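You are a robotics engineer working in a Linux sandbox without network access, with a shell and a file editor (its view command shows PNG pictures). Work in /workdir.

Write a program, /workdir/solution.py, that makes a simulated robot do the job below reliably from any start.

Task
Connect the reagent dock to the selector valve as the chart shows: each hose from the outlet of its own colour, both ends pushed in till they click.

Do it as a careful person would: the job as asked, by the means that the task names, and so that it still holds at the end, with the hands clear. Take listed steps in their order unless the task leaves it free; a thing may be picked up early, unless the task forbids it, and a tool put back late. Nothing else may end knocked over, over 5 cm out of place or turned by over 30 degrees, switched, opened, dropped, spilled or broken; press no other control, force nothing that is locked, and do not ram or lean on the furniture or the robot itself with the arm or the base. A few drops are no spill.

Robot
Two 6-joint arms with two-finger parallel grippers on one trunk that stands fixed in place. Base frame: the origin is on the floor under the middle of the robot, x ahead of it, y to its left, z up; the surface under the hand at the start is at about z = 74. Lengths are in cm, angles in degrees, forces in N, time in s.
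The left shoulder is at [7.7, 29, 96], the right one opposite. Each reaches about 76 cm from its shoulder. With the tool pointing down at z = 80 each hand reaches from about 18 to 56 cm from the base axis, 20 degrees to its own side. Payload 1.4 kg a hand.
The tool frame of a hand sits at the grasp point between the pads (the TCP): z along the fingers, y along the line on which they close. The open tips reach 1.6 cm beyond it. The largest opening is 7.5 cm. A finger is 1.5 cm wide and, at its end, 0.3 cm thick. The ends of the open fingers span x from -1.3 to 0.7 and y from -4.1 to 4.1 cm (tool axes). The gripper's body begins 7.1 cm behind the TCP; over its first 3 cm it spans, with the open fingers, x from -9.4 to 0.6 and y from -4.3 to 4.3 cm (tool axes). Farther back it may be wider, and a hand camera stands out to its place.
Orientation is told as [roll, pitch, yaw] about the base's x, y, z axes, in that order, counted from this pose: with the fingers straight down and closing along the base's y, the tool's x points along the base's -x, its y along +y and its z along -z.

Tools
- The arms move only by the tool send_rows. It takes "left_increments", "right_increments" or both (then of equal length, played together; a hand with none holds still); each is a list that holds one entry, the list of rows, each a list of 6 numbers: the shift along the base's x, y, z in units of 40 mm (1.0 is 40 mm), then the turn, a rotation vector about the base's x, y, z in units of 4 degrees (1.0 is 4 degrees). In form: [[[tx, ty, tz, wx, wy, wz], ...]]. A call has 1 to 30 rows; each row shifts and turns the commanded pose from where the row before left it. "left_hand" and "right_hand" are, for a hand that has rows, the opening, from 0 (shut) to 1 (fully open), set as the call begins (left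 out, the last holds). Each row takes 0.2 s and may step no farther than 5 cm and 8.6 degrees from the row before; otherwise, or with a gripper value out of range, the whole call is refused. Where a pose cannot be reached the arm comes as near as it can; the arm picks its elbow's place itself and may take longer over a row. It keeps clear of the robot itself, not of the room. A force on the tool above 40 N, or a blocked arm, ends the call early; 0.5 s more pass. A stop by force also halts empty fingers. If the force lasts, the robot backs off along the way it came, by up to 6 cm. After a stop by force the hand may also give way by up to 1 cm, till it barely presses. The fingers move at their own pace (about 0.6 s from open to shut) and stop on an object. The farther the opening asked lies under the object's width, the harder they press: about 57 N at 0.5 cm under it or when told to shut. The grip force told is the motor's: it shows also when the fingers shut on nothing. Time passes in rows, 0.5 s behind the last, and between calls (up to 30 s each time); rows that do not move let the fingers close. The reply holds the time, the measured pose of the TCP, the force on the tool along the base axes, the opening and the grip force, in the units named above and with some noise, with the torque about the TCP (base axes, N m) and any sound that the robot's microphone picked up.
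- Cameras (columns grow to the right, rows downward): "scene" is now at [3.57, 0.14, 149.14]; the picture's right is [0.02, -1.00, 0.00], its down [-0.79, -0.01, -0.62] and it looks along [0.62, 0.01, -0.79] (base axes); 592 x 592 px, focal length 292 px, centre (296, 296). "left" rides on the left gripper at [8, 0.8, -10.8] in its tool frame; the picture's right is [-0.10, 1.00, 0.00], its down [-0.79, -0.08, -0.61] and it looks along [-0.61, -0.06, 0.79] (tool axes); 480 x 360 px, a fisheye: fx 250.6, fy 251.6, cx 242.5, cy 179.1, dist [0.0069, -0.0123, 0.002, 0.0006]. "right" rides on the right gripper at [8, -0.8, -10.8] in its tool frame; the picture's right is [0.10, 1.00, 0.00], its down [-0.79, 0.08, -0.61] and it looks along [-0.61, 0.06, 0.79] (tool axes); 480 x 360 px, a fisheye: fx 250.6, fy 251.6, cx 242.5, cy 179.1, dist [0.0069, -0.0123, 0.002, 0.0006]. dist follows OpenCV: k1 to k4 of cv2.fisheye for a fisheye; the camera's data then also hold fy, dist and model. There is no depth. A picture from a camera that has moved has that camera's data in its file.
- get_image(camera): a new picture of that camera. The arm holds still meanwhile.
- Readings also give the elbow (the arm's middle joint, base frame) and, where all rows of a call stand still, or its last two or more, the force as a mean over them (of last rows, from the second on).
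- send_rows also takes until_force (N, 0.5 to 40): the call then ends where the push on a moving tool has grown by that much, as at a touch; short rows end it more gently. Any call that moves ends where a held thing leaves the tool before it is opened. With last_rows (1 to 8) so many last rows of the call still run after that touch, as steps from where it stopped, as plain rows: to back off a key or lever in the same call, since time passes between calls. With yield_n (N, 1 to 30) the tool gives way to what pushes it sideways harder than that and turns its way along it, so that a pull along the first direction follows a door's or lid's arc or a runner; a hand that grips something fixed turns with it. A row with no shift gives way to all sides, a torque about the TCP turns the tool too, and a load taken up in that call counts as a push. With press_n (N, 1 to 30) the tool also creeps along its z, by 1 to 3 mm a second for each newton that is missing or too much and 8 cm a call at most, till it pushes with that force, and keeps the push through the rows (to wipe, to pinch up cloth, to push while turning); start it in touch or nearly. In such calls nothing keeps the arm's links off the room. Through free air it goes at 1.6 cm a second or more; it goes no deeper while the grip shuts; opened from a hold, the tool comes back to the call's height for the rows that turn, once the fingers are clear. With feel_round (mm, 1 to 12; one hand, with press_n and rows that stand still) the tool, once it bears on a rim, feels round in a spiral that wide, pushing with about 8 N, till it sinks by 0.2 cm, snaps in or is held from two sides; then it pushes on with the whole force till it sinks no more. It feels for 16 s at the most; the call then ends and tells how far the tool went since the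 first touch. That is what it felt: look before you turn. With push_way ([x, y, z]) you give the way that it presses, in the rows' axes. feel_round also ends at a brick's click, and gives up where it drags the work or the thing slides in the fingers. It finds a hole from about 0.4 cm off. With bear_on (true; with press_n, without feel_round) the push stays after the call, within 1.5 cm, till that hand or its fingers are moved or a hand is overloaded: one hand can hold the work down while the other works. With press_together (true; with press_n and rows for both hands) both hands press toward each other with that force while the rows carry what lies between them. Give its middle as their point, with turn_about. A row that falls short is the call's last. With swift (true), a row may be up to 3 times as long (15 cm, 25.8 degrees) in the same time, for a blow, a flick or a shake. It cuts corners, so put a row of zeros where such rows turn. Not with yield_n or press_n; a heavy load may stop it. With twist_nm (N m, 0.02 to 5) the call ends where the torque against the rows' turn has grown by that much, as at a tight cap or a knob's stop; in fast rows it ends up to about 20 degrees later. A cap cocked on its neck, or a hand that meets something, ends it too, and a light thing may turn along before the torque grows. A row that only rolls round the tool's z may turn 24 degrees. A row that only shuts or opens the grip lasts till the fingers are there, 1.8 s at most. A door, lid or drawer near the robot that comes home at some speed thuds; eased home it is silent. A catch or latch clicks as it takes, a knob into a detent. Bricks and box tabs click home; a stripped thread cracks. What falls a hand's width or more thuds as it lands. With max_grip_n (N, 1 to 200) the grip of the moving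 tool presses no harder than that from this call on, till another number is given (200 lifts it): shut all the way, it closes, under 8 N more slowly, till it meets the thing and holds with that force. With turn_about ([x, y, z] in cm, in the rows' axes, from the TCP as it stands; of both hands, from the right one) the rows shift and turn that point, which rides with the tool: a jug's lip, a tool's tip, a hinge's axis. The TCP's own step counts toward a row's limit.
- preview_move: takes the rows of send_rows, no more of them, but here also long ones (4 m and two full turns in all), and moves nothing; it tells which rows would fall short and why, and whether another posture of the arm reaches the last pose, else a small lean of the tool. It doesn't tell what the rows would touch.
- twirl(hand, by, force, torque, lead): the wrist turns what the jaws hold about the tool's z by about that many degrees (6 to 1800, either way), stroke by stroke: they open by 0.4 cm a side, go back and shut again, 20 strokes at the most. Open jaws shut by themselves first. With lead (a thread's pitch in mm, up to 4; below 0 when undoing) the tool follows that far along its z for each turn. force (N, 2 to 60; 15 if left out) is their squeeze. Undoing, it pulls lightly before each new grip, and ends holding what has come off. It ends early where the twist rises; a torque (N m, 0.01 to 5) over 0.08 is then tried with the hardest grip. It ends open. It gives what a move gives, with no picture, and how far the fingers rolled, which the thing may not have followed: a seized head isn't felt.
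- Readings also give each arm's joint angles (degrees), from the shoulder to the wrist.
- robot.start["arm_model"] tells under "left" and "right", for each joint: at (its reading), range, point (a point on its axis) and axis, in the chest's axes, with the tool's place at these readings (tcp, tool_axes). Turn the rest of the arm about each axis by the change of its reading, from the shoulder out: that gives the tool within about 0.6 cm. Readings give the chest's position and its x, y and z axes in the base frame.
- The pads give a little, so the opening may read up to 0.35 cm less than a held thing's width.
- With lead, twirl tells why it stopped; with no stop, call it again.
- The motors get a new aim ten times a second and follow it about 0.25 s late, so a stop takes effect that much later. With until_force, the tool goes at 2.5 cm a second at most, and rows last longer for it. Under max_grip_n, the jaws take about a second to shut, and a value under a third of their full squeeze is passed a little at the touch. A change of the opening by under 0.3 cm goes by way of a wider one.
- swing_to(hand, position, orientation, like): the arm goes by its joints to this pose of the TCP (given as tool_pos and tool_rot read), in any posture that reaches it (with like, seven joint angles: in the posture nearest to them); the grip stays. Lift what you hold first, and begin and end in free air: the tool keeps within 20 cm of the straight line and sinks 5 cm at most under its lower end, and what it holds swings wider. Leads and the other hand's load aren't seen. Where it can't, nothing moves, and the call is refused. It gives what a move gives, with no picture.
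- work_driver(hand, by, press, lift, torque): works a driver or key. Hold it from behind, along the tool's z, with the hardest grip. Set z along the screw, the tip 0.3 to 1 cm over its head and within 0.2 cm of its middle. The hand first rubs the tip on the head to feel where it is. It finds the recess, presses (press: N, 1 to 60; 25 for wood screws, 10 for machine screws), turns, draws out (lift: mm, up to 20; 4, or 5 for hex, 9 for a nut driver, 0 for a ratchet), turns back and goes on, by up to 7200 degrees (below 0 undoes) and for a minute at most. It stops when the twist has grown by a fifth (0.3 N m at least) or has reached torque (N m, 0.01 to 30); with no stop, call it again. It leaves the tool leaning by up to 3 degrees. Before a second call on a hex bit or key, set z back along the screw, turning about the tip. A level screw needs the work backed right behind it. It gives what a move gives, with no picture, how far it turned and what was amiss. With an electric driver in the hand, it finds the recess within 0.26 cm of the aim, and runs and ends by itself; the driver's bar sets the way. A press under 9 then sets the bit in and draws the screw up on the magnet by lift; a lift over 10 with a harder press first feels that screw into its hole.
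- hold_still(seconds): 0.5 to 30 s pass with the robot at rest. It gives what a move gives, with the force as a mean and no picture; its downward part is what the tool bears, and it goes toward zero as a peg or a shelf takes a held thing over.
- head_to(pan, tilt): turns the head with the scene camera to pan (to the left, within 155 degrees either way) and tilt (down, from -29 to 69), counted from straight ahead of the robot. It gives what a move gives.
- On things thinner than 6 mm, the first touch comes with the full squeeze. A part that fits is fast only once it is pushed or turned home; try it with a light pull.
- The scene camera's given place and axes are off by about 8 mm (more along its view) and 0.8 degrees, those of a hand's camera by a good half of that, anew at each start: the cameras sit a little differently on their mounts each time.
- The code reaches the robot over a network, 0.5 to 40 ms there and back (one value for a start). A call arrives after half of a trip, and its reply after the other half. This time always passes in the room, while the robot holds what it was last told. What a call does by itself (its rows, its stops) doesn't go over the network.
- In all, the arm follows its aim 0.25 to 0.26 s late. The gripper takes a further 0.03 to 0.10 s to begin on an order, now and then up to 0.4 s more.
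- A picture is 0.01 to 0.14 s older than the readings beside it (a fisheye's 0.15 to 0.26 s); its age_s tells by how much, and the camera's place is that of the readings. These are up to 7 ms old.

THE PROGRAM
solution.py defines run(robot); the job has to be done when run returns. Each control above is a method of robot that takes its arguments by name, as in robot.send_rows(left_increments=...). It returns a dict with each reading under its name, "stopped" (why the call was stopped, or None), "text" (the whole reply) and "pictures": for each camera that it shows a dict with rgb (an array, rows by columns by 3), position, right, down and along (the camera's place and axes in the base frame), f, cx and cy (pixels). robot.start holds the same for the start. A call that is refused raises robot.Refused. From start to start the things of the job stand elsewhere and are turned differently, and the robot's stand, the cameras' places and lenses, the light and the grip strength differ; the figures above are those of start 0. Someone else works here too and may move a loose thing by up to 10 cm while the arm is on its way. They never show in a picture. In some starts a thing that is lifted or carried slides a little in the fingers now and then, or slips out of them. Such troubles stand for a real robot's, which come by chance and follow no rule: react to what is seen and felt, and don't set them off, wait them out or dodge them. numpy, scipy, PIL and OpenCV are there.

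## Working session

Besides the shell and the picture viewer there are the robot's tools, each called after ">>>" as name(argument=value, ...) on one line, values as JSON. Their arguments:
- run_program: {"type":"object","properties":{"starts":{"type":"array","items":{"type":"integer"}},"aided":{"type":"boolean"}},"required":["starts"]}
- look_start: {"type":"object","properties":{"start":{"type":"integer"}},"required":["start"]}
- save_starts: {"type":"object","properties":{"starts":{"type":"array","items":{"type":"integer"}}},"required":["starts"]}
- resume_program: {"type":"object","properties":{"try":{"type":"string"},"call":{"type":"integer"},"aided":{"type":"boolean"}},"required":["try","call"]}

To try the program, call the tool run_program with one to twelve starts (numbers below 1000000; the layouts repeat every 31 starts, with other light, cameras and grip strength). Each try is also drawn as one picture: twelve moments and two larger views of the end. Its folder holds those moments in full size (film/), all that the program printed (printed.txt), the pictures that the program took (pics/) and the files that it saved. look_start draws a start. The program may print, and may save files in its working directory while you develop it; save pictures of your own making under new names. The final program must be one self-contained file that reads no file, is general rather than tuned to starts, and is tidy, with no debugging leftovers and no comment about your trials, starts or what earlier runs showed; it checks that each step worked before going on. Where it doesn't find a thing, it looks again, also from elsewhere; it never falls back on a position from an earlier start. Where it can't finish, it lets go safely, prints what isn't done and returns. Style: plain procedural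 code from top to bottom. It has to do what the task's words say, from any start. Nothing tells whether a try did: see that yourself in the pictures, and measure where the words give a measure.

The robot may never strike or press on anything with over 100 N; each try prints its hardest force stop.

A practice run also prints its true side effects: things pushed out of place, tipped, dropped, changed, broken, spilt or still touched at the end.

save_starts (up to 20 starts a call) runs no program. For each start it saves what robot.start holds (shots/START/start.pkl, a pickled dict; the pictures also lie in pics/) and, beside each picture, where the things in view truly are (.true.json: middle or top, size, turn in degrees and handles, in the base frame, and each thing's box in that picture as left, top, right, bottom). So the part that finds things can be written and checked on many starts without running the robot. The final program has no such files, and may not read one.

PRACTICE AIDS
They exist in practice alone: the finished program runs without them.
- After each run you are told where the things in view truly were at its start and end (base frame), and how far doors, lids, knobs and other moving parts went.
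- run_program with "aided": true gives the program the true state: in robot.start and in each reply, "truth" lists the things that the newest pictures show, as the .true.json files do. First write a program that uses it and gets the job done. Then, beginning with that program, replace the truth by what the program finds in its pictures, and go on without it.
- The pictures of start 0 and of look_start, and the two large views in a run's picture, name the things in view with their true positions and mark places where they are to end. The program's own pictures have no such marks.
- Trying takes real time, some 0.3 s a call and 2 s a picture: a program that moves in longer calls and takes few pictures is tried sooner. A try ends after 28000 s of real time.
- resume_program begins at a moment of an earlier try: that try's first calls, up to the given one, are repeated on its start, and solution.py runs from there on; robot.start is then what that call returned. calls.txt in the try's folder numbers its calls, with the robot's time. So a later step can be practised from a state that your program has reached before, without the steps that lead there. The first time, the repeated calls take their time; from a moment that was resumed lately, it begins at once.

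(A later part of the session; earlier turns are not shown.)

```bash
cd /workdir; cat dev/parts/30_plan.py
```

```text
# ---------------------------------------------------------------- planning

def grip_pose(coupling, grip):
    """The tool's pose for pinching a lying coupling, and the way in which the tool leaves it."""
    heading, tilt = coupling["heading"] + 180.0 * grip["flip"], grip["tilt"]
    leaning = turn(grip["lean"] * level(heading))
    below = 1.6 * np.cos(np.radians(tilt)) + (0.35 if tilt > 0 else -0.7) * np.sin(np.radians(tilt)) - RADIUS
    place = coupling["middle"] - (0.17 + 0.016 * tilt) * level(heading) + below * leaning @ UP
    return place, leaning @ tool_axes(0, tilt, heading - 180.0), leaning @ UP


def plug_pose(port, yaw, nose, tilt=np.eye(3), pitch=GRIP_TILT - 90.0):
    """The tool's pose that has the held coupling upright with its nose (tool axes) at this place."""
    axes = turn(np.degrees(np.cross(UP, tilt @ UP))) @ tool_axes(0, pitch, yaw)
    return port - axes @ nose, axes


def gripper_outline():
    """Points on the half-open gripper and its camera, in tool axes."""
    fingers = [(x, side * (1.6 + 2.35 * part), 1.6 - 8.7 * part) for side in (-1, 1)
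               for part in np.linspace(0, 1, 8) for x in (0.7, 0.2 - 4.4 * part, -0.35 - 8.7 * part)]
    body = [(x, y, z) for x in np.linspace(0.6, -9.4, 5) for y in np.linspace(-4.5, 4.5, 4) for z in (-7.1, -10.1)]
    camera = [(8.0 + x, y, -10.8 + z) for x in (-2, 4) for y in (-3, 3) for z in (-4, 2)]
    return np.array(fingers + body + camera)


def faces_of(device, points):
    """How far points lie outside a device's front, back, left and right, and these faces' outward headings."""
    ahead = (points - device["middle"]) @ level(device["facing"]) + device["front"]
    left = (points - device["middle"]) @ level(device["facing"] + 90.0)
    outside = [-ahead, ahead - device["depth"], left - device["width"] / 2, -left - device["width"] / 2]
    return np.array(outside), device["facing"] + np.array([180.0, 0.0, 90.0, -90.0])


def room(place, axes):
    """How far the gripper in this pose keeps from the dock, the valve and the couplings that stand in them."""
    points = place + gripper_outline() @ axes.T
    gaps = []
    for name, device in state["devices"].items():
        gaps.append(np.maximum(faces_of(device, points)[0].max(0), points[:, 2] - TOP - 0.6).min())
        for colour, port in device["port"].items():
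            if name not in state["open"][colour]:
                beside = np.linalg.norm((points - ports_of(device)[port])[:, :2], axis=1) - 1.5
                gaps.append(np.maximum(beside, points[:, 2] - TOP - 5.5).min())
    return min(gaps)


def nearest_face(coupling):
    """How far a coupling lies from the nearest device, and the heading that leads off that device."""
    outside, headings = min((faces_of(device, coupling["middle"]) for device in state["devices"].values()),
                            key=lambda faces: faces[0].max())
    return outside.max(), headings[outside.argmax()]


def ease(hand, place, axes):
    """How far, in this pose, the joints keep from their limits and the elbow from being nearly straight."""
    q, miss = inverse(hand, place, axes)
    low, high = state[hand]["range"].T
    return min(*(q - low), *(high - q), q[2] - 12.0) if miss < 0.05 else 0.0


def grip_cost(coupling, grip):
    """What speaks against taking the coupling with this grip; infinite if it cannot be done."""
    place, axes, out = grip_pose(coupling, grip)
    distance, away = nearest_face(coupling)
    give = max(2.6 - distance, 0.0) * level(away) * grip.get("tight", False)
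    if room(place + give, axes) < 0.8 + 0.7 * coupling.get("bumps", 0):
        return np.inf
    least = np.inf
    for rise in (0.0, 6.0):
        least = min(least, ease(grip["hand"], place + rise * out, axes))
        if least < 4.0:
            return np.inf
    failures = sum(all(tried[key] == grip[key] for key in ("hand", "tilt", "flip")) and abs(tried["lean"] - grip["lean"]) < 9.0
                   for tried in coupling.get("tried", []))
    return grip["cost"] + max(10.0 - least, 0.0) / 2.0 + 4.0 * failures


def best_grips(coupling, grips, count):
    """So many of these grips as suit the coupling best, each with its whole cost."""
    best = []
    for grip in sorted(grips, key=lambda grip: grip["cost"]):
        if len(best) >= count and grip["cost"] >= best[count - 1]["cost"]:
            break
        best = sorted(best + [dict(grip, cost=grip_cost(coupling, grip))], key=lambda grip: grip["cost"])
    return [grip for grip in best[:count] if grip["cost"] < np.inf]


def plug_yaw(hand, name, colour):
    """The way that this hand can face while it plugs this port, or None if it cannot reach it."""
    device = state["devices"][name]
    known = device.setdefault("yaws", {})
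    if (hand, colour) not in known:
        port, nose = ports_of(device)[device["port"][colour]], np.array([3.6, 0.0, 2.7])
        yaws = device["facing"] - SIDE[hand] * np.array([0.0, 8.0, 16.0, 24.0, 32.0])
        known[hand, colour] = next((yaw for yaw in yaws if all(
            ease(hand, *plug_pose(port + ahead * level(yaw) + rise * UP, yaw, nose)) > 4.0
            for ahead, rise in ((2.0, -2.5), (-6.0, 7.0)))), None)
    return known[hand, colour]


def plugging_grip(coupling, name):
    """The best grip from which this coupling can go straight into the device, or None."""
    grips = []
    for hand in HANDS:
        yaw = plug_yaw(hand, name, coupling["colour"])
        if yaw is not None:
            askew = abs(yaw - state["devices"][name]["facing"])
            grips += [dict(hand=hand, tilt=GRIP_TILT, flip=False, lean=lean, cost=abs(lean) / 8.0 + askew / 12.0)
                      for lean in (0.0, -8.0, 8.0, -15.0, 15.0, -21.0, 21.0)]
    return next(iter(best_grips(coupling, grips, 1)), None)


def crowding(coupling, picture):
    """How much of the other hoses lies where the fingers would come down."""
    along, across = np.mgrid[-2.4:2.5:0.3, -1.8:1.9:0.3]
    places = (coupling["middle"] + along[..., None] * level(coupling["heading"])
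              + across[..., None] * level(coupling["heading"] + 90.0))
    others = sum(sample(picture["share"][colour], to_pixels(picture, places))
                 for colour in COLOURS if colour != coupling["colour"])
    return float(np.nan_to_num(others).clip(0.1).mean() - 0.1)


def free_spots(coupling, picture):
    """Places on the table to which a coupling can be drawn, the best first."""
    dock, valve = state["devices"]["dock"], state["devices"]["valve"]
    row = min(dock["middle"][0], valve["middle"][0])
    trail = coupling["middle"] - 15.0 * level(coupling["heading"])
    anchors = [ports_of(device)[device["port"][coupling["colour"]]] for name, device in state["devices"].items()
               if name not in state["open"][coupling["colour"]]]
    spots = []
    for x in np.arange(row - 22.0, row - 7.5, 1.0):
        for y in np.arange(valve["middle"][1] - 22.0, dock["middle"][1] + 22.0, 2.0):
            middle = np.array([x, y, TABLE + RADIUS])
            way = np.linalg.norm(middle - coupling["middle"])
            if way > 2.5 and all(np.linalg.norm(middle - port) < HOSE_REACH for port in anchors):
                slack = max(0.0, 15.0 - np.linalg.norm(middle - trail))
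                for bend in (0.0, -18.0, 18.0):
                    spot = dict(colour=coupling["colour"], middle=middle, heading=heading_of(middle - trail) + bend)
                    spot["cost"] = (way + 2.0 * slack + 200.0 * crowding(spot, picture) + abs(bend) / 12.0
                                    + abs(wrap(spot["heading"] - coupling["heading"])) / 8.0)
                    spots.append(spot)
    return sorted(spots, key=lambda spot: spot["cost"])


def good_spots(coupling, name, picture):
    """The free spots from which a coupling can be taken for plugging, even if it comes to lie a little off."""
    for spot in free_spots(coupling, picture)[:400]:
        strays = (plugging_grip(dict(spot, middle=spot["middle"] + [1.0, side, 0.0], heading=spot["heading"] + 6.0 * side), name)
                  for side in (-1.5, 1.5))
        if all(grip and grip["cost"] < 4.5 for grip in strays):
            yield spot


def plan_shift(coupling, name, picture):
    """A grip for a coupling that lies badly, and a spot for it from which it can be taken for plugging."""
    grips = [dict(hand=hand, tilt=tilt, flip=flip, lean=lean, cost=abs(lean) / 12.0 + abs(tilt) / 20.0)
             for lean in (0.0, -10.0, 10.0, -20.0, 20.0) for tilt in (0.0, 12.0, GRIP_TILT, -12.0, -22.0)
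             for flip in (False, True) for hand in HANDS]
    # In a tight grip, one finger slides down a device's face and wedges the coupling off it.
    grips += [dict(grip, lean=1.2 * grip["lean"], cost=grip["cost"] + 2.0, tight=True)
              for grip in grips if abs(grip["lean"]) == 20.0 and abs(grip["tilt"]) < 15.0]
    grips = best_grips(coupling, grips, 4)
    for spot in good_spots(coupling, name, picture) if grips else []:
        for grip in grips:
            if grip_cost(spot, grip) < np.inf:
                return grip, spot
    return None


def plan_rake(coupling):
    """For a coupling close to a device: a pose in which the shut fingers can get in behind it, or None."""
    distance, away = nearest_face(coupling)
    clear = dict(middle=coupling["middle"] + max(3.0 - distance, 0.0) * level(away), heading=away + 90.0)
    grips = [dict(hand=hand, tilt=tilt, flip=flip, lean=-lean if flip else lean, cost=abs(lean - 26.0) / 8.0 + tilt / 10.0)
             for lean in (26.0, 20.0, 32.0) for tilt in (0.0, 15.0) for flip in (False, True) for hand in HANDS]
    return next(iter(best_grips(clear, grips, 1)), None) if distance < 6.0 else None


def runs_under_dock(coupling):
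    """How far behind the dock's front the hose of a coupling at its left side goes in under it; 0 for any other."""
    front, _, beside, _ = faces_of(state["devices"]["dock"], coupling["middle"])[0]
    return max(-front - 0.17 * beside, 0.0) if 0.0 < beside < 12.0 else 0.0


def after_drag(coupling, port):
    """Where a hose's free end will lie once the other end is in this port."""
    away = (coupling["middle"] - port) * [1, 1, 0]
    drag = np.linalg.norm(away) - HOSE_REACH + 1.0
    if drag < 2.0:
        return coupling, 0.0
    return dict(coupling, middle=coupling["middle"] - drag * unit(away), heading=heading_of(away)), drag


def loose_couplings(picture):
    """The couplings that lie on the table, by colour, from left to right."""
    row = min(device["middle"][0] for device in state["devices"].values())
    loose = {}
    for colour, ends in state["open"].items():
        if ends:
            share = without_devices(picture, colour, 2.0 if picture.get("model") == "fisheye" else 0.15)
            found = find_couplings(picture, share, (row - 34.0, -55.0), (row + 20.0, 68.0), cell=0.25)[:len(ends)]
            for end in found:
                end["colour"] = colour
                for note in state["notes"]:
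                    if note["colour"] == colour and np.linalg.norm(note["middle"] - end["middle"]) < 1.2:
                        end.update(note)
            loose[colour] = sorted(found, key=lambda end: -end["middle"][1])
    return loose


def next_steps(picture):
    """What could be done next, the best first: a loose coupling and the device that it is to go into."""
    steps = []
    for colour, ends in loose_couplings(picture).items():
        names = state["open"][colour]
        if len(ends) < len(names):
            between = np.mean([device["middle"][1] for device in state["devices"].values()])
            names = ["dock" if end["middle"][1] > between else "valve" for end in ends]
        for i, (end, name) in enumerate(zip(ends, names)):
            grip = plugging_grip(end, name)
            cost = min(grip["cost"], 5.0) if grip else 5.0
            if len(ends) == 2:
                device = state["devices"][name]
                other, drag = after_drag(ends[1 - i], ports_of(device)[device["port"][colour]])
                other_grip = plugging_grip(other, names[1 - i])
                cost += 0.4 * drag + (min(other_grip["cost"], 5.0) if other_grip else 5.0)
            rank = -100.0 * (len(state["open"][colour]) == 1) - np.mean([end["middle"][0] for end in ends])
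            steps.append(dict(coupling=end, name=name, grip=grip, order=(state["tries"][colour] // 6, rank, cost)))
    return sorted((step for step in steps if state["tries"][step["coupling"]["colour"]] < TRIES),
                  key=lambda step: step["order"])
```

```bash
cd /workdir; cat dev/parts/40_act.py
```

```text
# ---------------------------------------------------------------- taking and laying down

def holds(hand):
    return 0.9 < gap(hand) < 1.5


def look_for(picture, coupling, reach):
    """Finds a lying coupling in a hand's picture, within so far of where it is expected. None if it is not there."""
    middle = coupling["middle"]
    found = find_couplings(picture, picture["share"][coupling["colour"]], middle - reach - 5.0, middle + reach + 5.0,
                           middle[2], 0.15)
    for near in sorted(found, key=lambda near: np.linalg.norm(near["middle"] - middle)):
        if np.linalg.norm(near["middle"] - middle) < reach:
            if reach < 2.0 and abs(wrap(near["heading"] - coupling["heading"])) > 90.0:
                near["heading"] += 180.0
            fitted = fit_coupling(picture, coupling["colour"], near["middle"], near["heading"])
            dbg('  look', fitted and (fitted['middle'], round(fitted['heading'])), 'agree', state['fit'][1], 'true', truth(coupling['colour'] + ' coupling', middle))  # DBG
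            if fitted and (reach > 2.0 or abs(wrap(fitted["heading"] - coupling["heading"])) < 25.0):
                return dict(coupling, **fitted)
    return None


def finger_room(picture, coupling, side):
    """How far from the coupling's axis a finger may come down on this side without taking in a neighbour."""
    along, across = np.mgrid[-1.6:1.5:0.2, 0.9:2.25:0.1]
    places = (coupling["middle"] - 0.4 * UP + along[..., None] * level(coupling["heading"])
              + side * across[..., None] * level(coupling["heading"] + 90.0))
    others = sum(sample(picture["share"][colour], to_pixels(picture, places))
                 for colour in COLOURS if colour != coupling["colour"])
    taken = across[0][(others > 0.5).sum(0) > 1]
    return float(np.clip(taken.min() - 0.55, 1.0, 1.6)) if len(taken) else 1.6


def sight_coupling(coupling, grip):
    """Looks at a lying coupling from a little above and behind, where the fingers do not hide it."""
    hand = grip["hand"]
    place, axes, out = grip_pose(coupling, grip)
    back = -unit(axes[:, 0] * [1, 1, 0])
    view = place + 7.0 * out + grip["tilt"] / 9.0 * back
    if np.linalg.norm(tool_pose(hand)[0] - view) > 15.0:
        sweep_to(hand, view + (CLEAR - view[2]) * UP, axes, **{hand + "_hand": 0.45})
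    for further in (0.0, 2.5):
        go(hand, view + further * (out + back), axes, rest=3)
        picture = photo(hand)
        seen = look_for(picture, coupling, 5.0)
        if seen:
            return seen, picture
    raise Trouble("the %s coupling is not where it was" % coupling["colour"])


def take(coupling, grip):
    """Pinches a lying coupling. Returns the coupling as it lies in the shut fingers."""
    hand, colour = grip["hand"], coupling["colour"]
    seen, picture = sight_coupling(coupling, grip)
    if abs(wrap(seen["heading"] - coupling["heading"])) > 12.0:
        coupling = dict(coupling, heading=seen["heading"])
        state["notes"][-1]["heading"] = seen["heading"]
        if grip_cost(coupling, grip) == np.inf:
            raise Trouble("the %s coupling does not lie as it seemed to" % colour)
        if abs(wrap(seen["heading"] - heading_of(tool_pose(hand)[1][:, 0]) - 180.0 * grip["flip"])) > 35.0:
            go(hand, tool_pose(hand)[0] + (CLEAR - tool_pose(hand)[0][2]) * UP, tool_pose(hand)[1], rest=0)
            sweep_to(hand, tool_pose(hand)[0], grip_pose(coupling, grip)[1])
            seen, picture = sight_coupling(coupling, grip)
    widest, shy, pace = (1.25, 0.6 * level(nearest_face(coupling)[1]), 0.8) if grip.get("tight") else (1.6, 0.0, 4.0)
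    for attempt in range(3):
        rooms = [min(finger_room(picture, seen, side), widest) for side in (1.0, -1.0)]
        aside = (rooms[0] - rooms[1]) / 2.0 * level(seen["heading"] + 90.0)
        dbg('  rooms', rooms)  # DBG
        place, axes, out = grip_pose(seen, grip)
        go(hand, place + aside + shy + 4.0 * out, axes, step=pace, rest=0, **{hand + "_hand": sum(rooms) / 7.5})
        settle(hand, place + aside + shy + 2.3 * out, axes, 0.35, pace)
        seen = look_for(photo(hand), seen, 1.9) or seen
        place, axes, out = grip_pose(seen, grip)
        place = place + aside + (0.9 * np.tan(np.radians(abs(grip["lean"]))) - 0.15) * out
        if np.linalg.norm(np.cross(place - tool_pose(hand)[0], out)) > min(rooms) - RADIUS - 0.1:
            settle(hand, place + 1.9 * out, axes, 0.25, pace)
        touch_down(hand, place, axes, out)
        play({hand: []}, 2)
        there = look_for(photo(hand), seen, 1.9)
        off = grip_pose(there or seen, grip)[0] + aside - tool_pose(hand)[0]
        height, along, across = -off @ out, abs(off @ level(seen["heading"])), abs(off @ axes[:, 1])
        dbg('  off', height, along, across, bool(there))  # DBG
        if (height < 0.75 + 0.03 * abs(grip["lean"]) + 0.3 * attempt and across < 0.8
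                and along < (0.45 if grip["tilt"] == GRIP_TILT else 0.8) and (there or attempt)):
            break
        go(hand, tool_pose(hand)[0] + 3.0 * out, axes, rest=0)
        if height > 2.0 or attempt == 2:
            state["notes"][-1]["bumps"] = coupling.get("bumps", 0) + (height > 2.0)
            raise Trouble("the fingers do not get down round the %s coupling" % colour)
        seen, picture = sight_coupling(there or seen, grip)
    play({hand: []}, 5, **{hand + "_hand": 0.0})
    seen = look_for(photo(hand), dict(there or seen, middle=(there or seen)["middle"] + aside), 1.9) if holds(hand) else None
    dbg('  gap', gap(hand))  # DBG
    if not seen:
        raise Trouble("the fingers did not get the %s coupling" % colour)
    return seen


def lay_down(hand, grip, spot, hold):
    """Lays the held coupling, whose middle is at hold (tool axes), on the table and lets go."""
    _, axes, out = grip_pose(spot, grip)
    place = spot["middle"] - axes @ hold
    go(hand, place + 2.5 * UP, axes, step=2.5, rest=0)
    touch_down(hand, place, axes, UP)
    play({hand: []}, 3, **{hand + "_hand": 0.36})
    go(hand, tool_pose(hand)[0] + 4.0 * out, axes, step=2.0, rest=0)


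def shift(coupling, grip, spot):
    """Draws a coupling that lies badly to a better spot."""
    hand = grip["hand"]
    seen = take(coupling, grip)
    place, axes = tool_pose(hand)
    go(hand, place + 2.5 * grip_pose(seen, grip)[2], axes, step=1.5, rest=0)
    spot = dict(spot, middle=spot["middle"] + seen["middle"] - coupling["middle"])
    lay_down(hand, grip, spot, axes.T @ (seen["middle"] - place))


def rake(coupling, grip):
    """Puts the shut fingers down between a device and a coupling, and draws the coupling off the device."""
    distance, away = nearest_face(coupling)
    hand, along_face = grip["hand"], dict(heading=away + 90.0)
    seen, _ = sight_coupling(dict(coupling, **along_face), grip)
    place, axes, out = grip_pose(dict(seen, **along_face), grip)
    play({hand: []}, 2, **{hand + "_hand": 0.3})
    settle(hand, place + 3.0 * out + 0.6 * level(away), axes, 0.35, 0.8)
    seen = look_for(photo(hand), seen, 1.9) or seen
    tip, way = seen["middle"] - RADIUS * UP, 6.0
    if distance < 1.7:
        # There is no gap behind the body, but there is one behind the hose or the nose.
        outward = level(seen["heading"]) @ level(away)
        along, way = 2.3 if outward > 0.15 else -3.8, 4.5
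        tip, distance = tip + along * level(seen["heading"]), distance + along * outward
    tip = tip - min(distance + 0.4, 1.5) * level(away)
    place = tip - axes @ [0.2, 0.0, FINGERTIP[2]]
    play({hand: []}, 3, **{hand + "_hand": 0.0})
    settle(hand, place + 2.5 * UP + 0.3 * level(away), axes, 0.3, 0.6)
    touch_down(hand, place, axes, UP)
    place = np.r_[tool_pose(hand)[0][:2], min(tool_pose(hand)[0][2], place[2] + 0.3)]
    dbg('  rake', tool_pose(hand)[0] - tip, truth(coupling['colour'] + ' coupling', tip)); photo(hand)  # DBG
    go(hand, place + way * level(away), axes, step=1.0, rest=1, free=False)
    dbg('  raked', tool_pose(hand)[0] - tip, truth(coupling['colour'] + ' coupling', tip)); photo(hand)  # DBG
    go(hand, tool_pose(hand)[0] + 4.0 * UP - 0.5 * level(away), axes, step=2.0, rest=0)


# ---------------------------------------------------------------- a hose under the dock

def pinch_cartridge(hand, dock):
    """Pinches the sides of the dock's leftmost cartridge, which stands a little proud of its top."""
    ports, tilt = ports_of(dock), np.eye(3)
    ahead, axes = level(dock["facing"]), tool_axes(0, -32.0, dock["facing"])
    sweep_to(hand, ports[2] + 12.0 * UP, axes, **{hand + "_hand": (CARTRIDGE + 0.75) / 7.5})
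    for back in (0.0, 3.0, -2.0):
        go(hand, ports[2] + 10.0 * UP - back * ahead, axes, rest=3)
        seen = locate_ports(photo(hand), dock, ports, tilt, 1.0)
        if seen:
            break
    else:
        raise Trouble("the ports of the dock cannot be made out")
    ports, tilt = seen
    settle(hand, ports[1] + 3.0 * ahead + 5.0 * UP, axes)
    seen = locate_ports(photo(hand), dock, ports, tilt, 0.5)
    dbg('  cartridge', ports[0], seen and seen[0][0])  # DBG
    ports, tilt = seen or (ports, tilt)
    left, up = unit(ports[0] - ports[4]), tilt @ UP
    ahead = np.cross(left, up)
    place, axes = ports[0] + 5.0 * ahead + 2.2 * up + 1.1 * left, np.array([ahead, left, up]).T @ tool_axes(0, -32.0, 0)
    # The inner finger touches the cartridge's top, then hops across it till it sinks into the gap beside it.
    settle(hand, place + 2.0 * up, axes)
    touch_down(hand, place, axes, up)
    top = tool_pose(hand)[0] @ up
    for _ in range(10):
        place = place + (top - place @ up) * up - 0.25 * left
        go(hand, tool_pose(hand)[0] + 0.7 * up, axes, rest=0)
        settle(hand, place + 0.4 * up, axes, 0.12)
        go(hand, place - 1.0 * up, axes, step=0.4, free=False)
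        dbg('    hop', tool_pose(hand)[0] - place, (place - ports[0]) @ left, state['reading'][hand + '_force'])  # DBG
        if tool_pose(hand)[0] @ up < top - 0.3:
            go(hand, place - 1.6 * up, axes, free=False)
            dbg('    deep', tool_pose(hand)[0] - place)  # DBG
            play({hand: []}, 5, **{hand + "_hand": 0.0})
            break
    dbg('  gap', gap(hand)); photo(hand)  # DBG
    if abs(gap(hand) - CARTRIDGE) > 0.4:
        raise Trouble("the fingers did not get the dock's cartridge")


def swing_dock(hand, way):
    """Tips the dock's left end up and sets it down so much farther back, which takes its foot over a hose."""
    dock = state["devices"]["dock"]
    pinch_cartridge(hand, dock)
    ahead, arm_length = level(dock["facing"]), 22.6
    start, start_axes = tool_pose(hand)
    pivot = start - arm_length * level(dock["facing"] + 90.0)
    q, force, rise, swing, lifted = posture(hand), 0.0, 0.0, 0.0, False
    for _ in range(30):
        moved = tool_pose(hand)[0] - start
        dbg('    swing', force, rise, swing, moved, state['reading'][hand + '_force'], gap(hand), [(t['centre'], t['yaw'], t['tilt']) for t in state['robot'].truth if 'dock' in t['name']])  # DBG
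        if moved @ ahead > way or gap(hand) < CARTRIDGE - 0.5 or force > 26.0:
            break
        if not lifted and moved[2] > 1.2:
            # Once the arm swings, the joints' friction no longer holds it down.
            lifted, force, rise = True, force + (rise - 1.8) / 0.35 - 3.5, 1.8
        if lifted:
            force, swing = force + 2.2 * np.clip(1.7 - moved[2], -1.5, 0.5), swing + 1.5 * (moved[2] > 1.1)
        else:
            force, rise = force + (5.0 if force < 15.0 else 0.8), rise + 0.25
        spin = turn(-swing * UP)
        tipped = turn(np.degrees(max(rise - 0.9, 0.0) / arm_length) * ahead)
        before, q = q, nearest(hand, pivot + spin @ (start - pivot) + rise * UP, spin @ tipped @ start_axes, q)
        play({hand: [with_lead(hand, before, [q])[0] + push_lead(hand, q, force * UP, FINGERTIP)]})
    place, axes = tool_pose(hand)
    down = nearest(hand, np.r_[place[:2], start[2]], axes, q)
    aim = state[hand]["aim"]
    play({hand: [aim + part * (down - aim) for part in np.linspace(0.1, 1.0, 10)]}, 2)
    dbg('    set down', tool_pose(hand)[0] - start, state['reading'][hand + '_force'], gap(hand), [(t['centre'], t['yaw'], t['tilt']) for t in state['robot'].truth if 'dock' in t['name']])  # DBG
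    play({hand: []}, 3, **{hand + "_hand": (CARTRIDGE + 1.0) / 7.5})
    go(hand, tool_pose(hand)[0] + 5.0 * UP, axes, step=2.5, rest=0)


def free_trapped_hose():
    """A hose that lies behind the dock's front left foot cannot reach its ports till the foot has been moved."""
    ends = [end for ends in loose_couplings(photo("scene")).values() for end in ends]
    trapped = max(ends, key=runs_under_dock, default=None)
    dbg('UNDER', trapped and runs_under_dock(trapped))  # DBG
    if not trapped or runs_under_dock(trapped) < 1.6:
        return
    first = ports_of(state["devices"]["dock"])[0]
    way = whole_way = np.clip(runs_under_dock(trapped) + 0.6, 4.0, 4.6)
    for _ in range(4):
        try:
            swing_dock("left", way)
        except Trouble as trouble:
            print("Trying again:", trouble)
            dbg('TROUBLE', trouble)  # DBG
            play({"left": [posture("left")]}, 3, left_hand=0.75)
        park("left")
        follow_devices(photo("scene"))
        way = whole_way - np.linalg.norm(ports_of(state["devices"]["dock"])[0] - first)
        if way < 1.1:
            return
    print("The %s hose stays caught under the dock, and is left alone." % trapped["colour"])
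    state["tries"][trapped["colour"]] = TRIES


# ---------------------------------------------------------------- plugging

def nose_place(hand, nose):
    place, axes = tool_pose(hand)
    return place + axes @ nose


def carried_over(ports, tilt, way):
    """Where a hand will see the ports after its camera has gone this way: it sits a little askew of its readings."""
    return ports + way - tilt @ way


def sight_port(hand, device, index, yaw, nose):
    """Brings the nose just over a port, looking ever closer. Returns the port and the tilt as the hand has them."""
    ports, tilt = ports_of(device) + device.setdefault("bias", {}).get(hand, 0.0), np.eye(3)
    sweep_to(hand, *plug_pose(ports[index] - 8.0 * level(yaw) + 8.0 * UP, yaw, nose, tilt, GRIP_TILT - 82.0))
    for back, rise, dip in ((5.5, 6.0, 8.0), (6.5, 8.0, 14.0), (4.0, 6.5, 18.0)):
        go(hand, *plug_pose(ports[index] - back * level(yaw) + rise * UP, yaw, nose, tilt, GRIP_TILT - 90.0 + dip), rest=3)
        picture = photo(hand)
        seen = locate_ports(picture, device, ports, tilt, 1.0)
        dbg('  wide', seen and (seen[0][index], turn_vector(seen[1])), state.get('fit', [0, 0])[:2])  # DBG
        if seen:
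            break
    else:
        raise Trouble("the ports of the %s cannot be made out" % device["name"])
    ports, tilt = seen
    device["bias"][hand] = ports[index] - ports_of(device)[index]
    for back, rise, scope in ((2.5, 3.5, 0.35), (0.7, 1.7, 0.15)):
        settle(hand, *plug_pose(ports[index] - back * level(yaw) + rise * UP, yaw, nose, tilt), 0.15 * back + 0.1)
        eye, picture = picture["position"], photo(hand)
        ports = carried_over(ports, tilt, picture["position"] - eye)
        seen = locate_ports(picture, device, ports, tilt, scope)
        dbg('  near', seen and (seen[0][index], turn_vector(seen[1])), state.get('fit', [0, 0])[:2], 'nose', nose_place(hand, nose), 'true', truth(state['colour'] + ' coupling', ports[index]))  # DBG
        ports, tilt = seen or (ports, tilt)
    return carried_over(ports[index], tilt, ports[index] - nose_place(hand, nose)), tilt


def feel_for_hole(hand, port, yaw, nose, tilt):
    """Slides the nose forward over the place of a port under a light push. True once it has dropped in."""
    ahead, side = level(yaw), level(yaw + 90.0)
    start = port - 0.75 * ahead
    go(hand, *plug_pose(nose_place(hand, nose) * [1, 1, 0] + (port[2] + 0.9) * UP, yaw, nose, tilt), step=1.0, rest=0)
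    settle(hand, *plug_pose(start + 0.5 * UP, yaw, nose, tilt), 0.3)
    q, lead, top = posture(hand), np.zeros(2), -np.inf
    for step, along in enumerate(np.r_[0.0, np.arange(0.0, 1.7, 0.2), 1.6, 1.6]):
        place = start + (along + lead[0]) * ahead + lead[1] * side - 0.1 * UP
        wanted, _ = inverse(hand, *plug_pose(place, yaw, nose, tilt), q)
        aim, push = with_lead(hand, q, [wanted])[0], push_lead(hand, wanted, -4.0 * UP, nose)
        play({hand: [aim + push] if step else [aim + 0.3 * push, aim + 0.65 * push, aim + push]}, 1)
        q, off = wanted, nose_place(hand, nose) - start
        lead = np.clip(lead + 0.6 * np.array([along - off @ ahead, -off @ side]), [-0.3, -0.8], [1.5, 0.8])
        top = max(top, off[2])
        dbg('    feel', along, np.array([off @ ahead - .75, off @ side, off[2]]), truth(state['colour'] + ' coupling', port), lead)  # DBG
        if off[2] < top - 0.22 or along - off @ ahead > 1.0:
            return True
        if off @ ahead > 1.35:
            break
    return False


def push_home(hand, yaw, nose, tilt):
    """Pushes the coupling down its port till it clicks, and takes the push off again."""
    place, axes = plug_pose(nose_place(hand, nose), yaw, nose, tilt)
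    q, _ = inverse(hand, place, axes, posture(hand))
    push = push_lead(hand, q, -11.0 * UP, nose)
    push *= min(1.0, 6.5 / np.linalg.norm(forward(hand, q + push)[0] - place))
    try:
        play({hand: [q + part * push for part in (0.75, 1.0)]})
    except Trouble:
        dbg('    lead blocked')  # DBG
        play({hand: [q + 0.5 * push]})
    for force in (17.0, 23.0, 28.0):
        # Leading the joints on keeps the push upright. A click that took more than the first push is pushed after.
        clicked, aim = state["clicked"], state[hand]["aim"]
        aims = [aim + part * push * (force < 25.0) for part in np.linspace(0.1, 0.6, 6)]
        take_reply(state["robot"].send_rows(**{hand + "_increments": [rows_through(hand, aims) + [[0.0] * 6] * 2]},
                                            press_n=force, push_way=[0.0, 0.0, -1.0]))
        state[hand]["aim"] = aims[-1]
        dbg('    push', nose_place(hand, nose), state['reading'][hand + '_force'], truth(state['colour'] + ' coupling', place), extra())  # DBG
        slid = np.linalg.norm((tool_pose(hand)[0] - place)[:2]) > 1.5
        if state["reading"]["stopped"] or slid or clicked or (state["clicked"] and force < 20.0):
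            break
    for _ in range(3):
        if state["reading"]["stopped"]:
            break
        # A stop at a touch takes the whole push off: the commanded pose comes to lie where the tool is.
        take_reply(state["robot"].send_rows(**{hand + "_increments": [[[0.0, 0.0, -0.1, 0.0, 0.0, 0.0]] * 10]},
                                            until_force=0.5))
    state[hand]["aim"] = posture(hand)
    dbg('    ease', nose_place(hand, nose), state['reading'][hand + '_force'], truth(state['colour'] + ' coupling', place))  # DBG


def let_go(hand):
    """Opens the fingers and backs them away from a plugged coupling."""
    play({hand: []}, 3, **{hand + "_hand": 0.36})
    place, axes = tool_pose(hand)
    go(hand, place - 6.0 * axes[:, 2] + UP, axes, step=2.0, rest=0)


def plug(coupling, grip, name):
    """Takes a coupling from the table and pushes it into its port till it clicks."""
    hand, colour, device = grip["hand"], coupling["colour"], state["devices"][name]
    index, yaw = device["port"][colour], plug_yaw(hand, name, colour)
    seen = take(coupling, grip)
    place, axes = tool_pose(hand)
    along = np.array([np.cos(np.radians(GRIP_TILT)), 0.0, np.sin(np.radians(GRIP_TILT))])
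    nose = axes.T @ (seen["middle"] + (BODY / 2 + NOSE) * level(seen["heading"]) - place)
    nose[1] = np.clip(nose[1], -0.12, 0.12)
    dbg('  held', axes.T @ (seen['middle'] - place), 'ahead', (seen['middle'] - place) @ level(seen['heading']), 'below', (place - seen['middle'])[2], 'nose', nose, 'gap', gap(hand))  # DBG
    if not 0.25 < (nose - FINGERTIP) @ along - NOSE < 1.5 or gap(hand) < 1.1:
        raise Trouble("the %s coupling sits badly in the fingers" % colour)
    toward = unit((ports_of(device)[index] - place) * [0, 1, 0])
    lifted = place + (CLEAR - place[2]) * UP + 2.0 * toward
    go(hand, place + 3.0 * UP, axes, step=1.5, rest=0)
    go(hand, lifted, axes, rest=0)
    if tool_pose(hand)[0][2] < CLEAR - 4.0:
        lay_down(hand, grip, seen, axes.T @ (seen["middle"] - place))
        raise Trouble("the %s hose is caught" % colour)
    arm, pushes, state["clicked"] = state[hand], 0, False
    across = np.array([level(yaw), level(yaw + 90.0)])
    for offsets in ((0.0, 0.27, -0.27), (0.0, -0.5, 0.5, -0.2, 0.2, -0.8, 0.8)):
        port, tilt = sight_port(hand, device, index, yaw, nose)
        for offset in offsets:
            if not holds(hand):
                raise Trouble("the %s coupling has slipped out" % colour)
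            dropped = feel_for_hole(hand, port + (arm["port_miss"] + [0.0, offset]) @ across, yaw, nose, tilt)
            miss = across @ (nose_place(hand, nose) - port)
            if dropped:
                pushes += 1
                push_home(hand, yaw, nose, tilt)
            if state["clicked"]:
                arm["plugged"] += 1
                arm["port_miss"] += (np.clip(miss, -0.7, 0.7) - arm["port_miss"]) / (arm["plugged"] + 0.3)
                dbg('  plugged', miss, arm['port_miss'])  # DBG
                state["open"][colour].remove(name)
                let_go(hand)
                return
            if pushes == 2:
                raise Trouble("the %s coupling does not click into the %s" % (colour, name))
        go(hand, *plug_pose(nose_place(hand, nose) + 3.0 * UP, yaw, nose, tilt), step=1.5)
    raise Trouble("the %s coupling did not find its port in the %s" % (colour, name))


def recover(hand, coupling, name, picture):
    """After a failed step: lays down what the hand still holds, and opens it."""
    place, axes = tool_pose(hand)
    grip = dict(hand=hand, tilt=GRIP_TILT, flip=False, lean=0.0, cost=0.0)
    if holds(hand) and place[2] > TABLE + 4.0:
        spot = next((spot for spot in good_spots(coupling, name, picture) if grip_cost(spot, grip) < np.inf), coupling)
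        down, down_axes, _ = grip_pose(spot, grip)
        try:
            go(hand, place + max(CLEAR - place[2], 0.0) * UP, axes, rest=0)
            sweep_to(hand, down + (CLEAR - down[2]) * UP, down_axes)
            lay_down(hand, grip, spot, down_axes.T @ (spot["middle"] - down))
        except Trouble as trouble:
            print("While laying a coupling down:", trouble)
    play({hand: [posture(hand)]}, 3, **{hand + "_hand": 0.4})


# ---------------------------------------------------------------- the job

def get_ready():
    """Learns where the hands' cameras really sit, and takes both hands aside."""
    for hand in HANDS:
        state[hand] = build_arm(state["robot"].start, hand)
    unknown = list(HANDS)
    for pitch in (-65.0, -50.0, -35.0):
        play({hand: line_to(hand, np.array([42.0, 22.0 * SIDE[hand], 110.0]), tool_axes(0, pitch, 0), posture(hand))
              for hand in HANDS}, 4, left_hand=0.0, right_hand=0.0)
        backgrounds = {hand: photo(hand) for hand in unknown}
        play({hand: [] for hand in HANDS}, 6, left_hand=1.0, right_hand=1.0)
        for hand, background in backgrounds.items():
            moved = camera_shift(hand, background)
            dbg('camera shift', hand, moved)  # DBG
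            if moved is not None:
                state[hand]["camera_shift"] = moved
                unknown.remove(hand)
        if not unknown:
            break
    play({hand: line_to(hand, PARK[hand], tool_axes(0, PARK_PITCH, 0), posture(hand)) for hand in HANDS}, 2,
         left_hand=0.45, right_hand=0.45)


def survey():
    """Finds the dock, the valve and each colour's two ports."""
    for pan, tilt in ((0, 52), (8, 44), (-8, 58), (16, 50), (-16, 50)):
        take_reply(state["robot"].head_to(pan=pan, tilt=tilt))
        picture = photo("scene")
        dock, valve = find_device(picture, "dock"), find_device(picture, "valve")
        if dock and valve:
            dock["port"], valve["port"] = outlet_colours(picture, dock), read_chart(picture, dock)
            dbg('survey', dock, valve)  # DBG
            if dock["port"] and valve["port"]:
                state.update(devices=dict(dock=dock, valve=valve), head=(pan, tilt))
                return
    raise Trouble("the dock, the valve or the chart could not be made out")


def follow_devices(picture):
    """Notes where a device stands now if it has clearly moved."""
    for name, device in state["devices"].items():
        found = find_device(picture, name)
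        dbg('  follow', name, found and (found['middle'] - device['middle'], found['facing'] - device['facing'], round(found['score'] / device['score'], 2)))  # DBG
        if found and found["score"] > 0.75 * device["score"] and np.abs(ports_of(found) - ports_of(device)).max() > 0.9:
            state["devices"][name] = dict(found, port=device["port"], score=device["score"])


def views():
    """Pictures of the table: from the head, then with the head turned, then from each hand."""
    picture = photo("scene")
    follow_devices(picture)
    yield picture
    pan, tilt = state["head"]
    for aside in (15, -15):
        take_reply(state["robot"].head_to(pan=pan + aside, tilt=tilt + 5))
        picture = photo("scene")
        take_reply(state["robot"].head_to(pan=pan, tilt=tilt))
        yield picture
    for hand, device in zip(HANDS, state["devices"].values()):
        over = device["middle"] + (device["width"] / 2 + 8.0) * SIDE[hand] * level(device["facing"] + 90.0)
        sweep_to(hand, over + [-6.0, 0.0, 18.0], tool_axes(0, 10.0, 0), rest=3)
        picture = photo(hand)
        park(hand)
        yield picture


def do_step(picture, coupling, name, grip):
    """Plugs a coupling in, or else puts it where it can be taken. False if neither can be tried."""
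    options = [(grip["cost"], plug, grip, name)] if grip else []
    if not grip or grip["cost"] > 4.5:
        moving, raking = plan_shift(coupling, name, picture), plan_rake(coupling)
        options += [(4.5 + moving[0]["cost"] / 2.0, shift, *moving)] if moving else []
        options += [(7.5 + 3.0 * coupling.get("rakes", 0), rake, raking)] if raking else []
    state['colour'] = coupling['colour']  # DBG
    if not options:
        dbg('STEP', coupling['colour'], name, coupling['middle'], coupling['heading'], None, 'true', truth(coupling['colour'] + ' coupling', coupling['middle']))  # DBG
        return False
    _, action, grip, *details = min(options, key=lambda option: option[0])
    dbg('STEP', coupling['colour'], name, coupling['middle'], coupling['heading'], grip, action.__name__, (details[0]['middle'], details[0]['heading']) if action is shift else '', 'true', truth(coupling['colour'] + ' coupling', coupling['middle']))  # DBG
    state["tries"][coupling["colour"]] += 1
    state["notes"].append(dict(colour=coupling["colour"], middle=coupling["middle"], tried=coupling.get("tried", []) + [grip],
                               rakes=coupling.get("rakes", 0) + (action is rake)))
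    try:
        action(coupling, grip, *details)
    except Trouble as trouble:
        print("Trying again:", trouble)
        dbg('TROUBLE', trouble)  # DBG
        recover(grip["hand"], coupling, name, picture)
    park(grip["hand"])
    dump()  # DBG
    return True


def connect_one():
    """Looks at the table and does the next step. False if it sees nothing that it could do."""
    for picture in views():
        for step in next_steps(picture):
            if do_step(picture, step["coupling"], step["name"], step["grip"]):
                return True
    return False


def run(robot):
    robot = Spy(robot)  # DBG
    state.update(robot=robot, reading=robot.start, clicked=False, notes=[], tries=dict.fromkeys(COLOURS, 0),
                 open={colour: list(DEVICES) for colour in COLOURS})
    try:  # DBG
        work()  # DBG
    finally:  # DBG
        dbg('END', state['open'], state['tries']); dump()  # DBG


def work():  # DBG
    try:
        get_ready()
        survey()
        free_trapped_hose()
        while any(state["open"].values()) and connect_one():
            pass
    except Trouble as trouble:
        print("Giving up:", trouble)
        dbg('GIVE UP', trouble)  # DBG
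    photo('scene')  # DBG
    for colour, names in state["open"].items():
        for name in names:
            print("Not done: the %s hose is not in the %s." % (colour, name))
```

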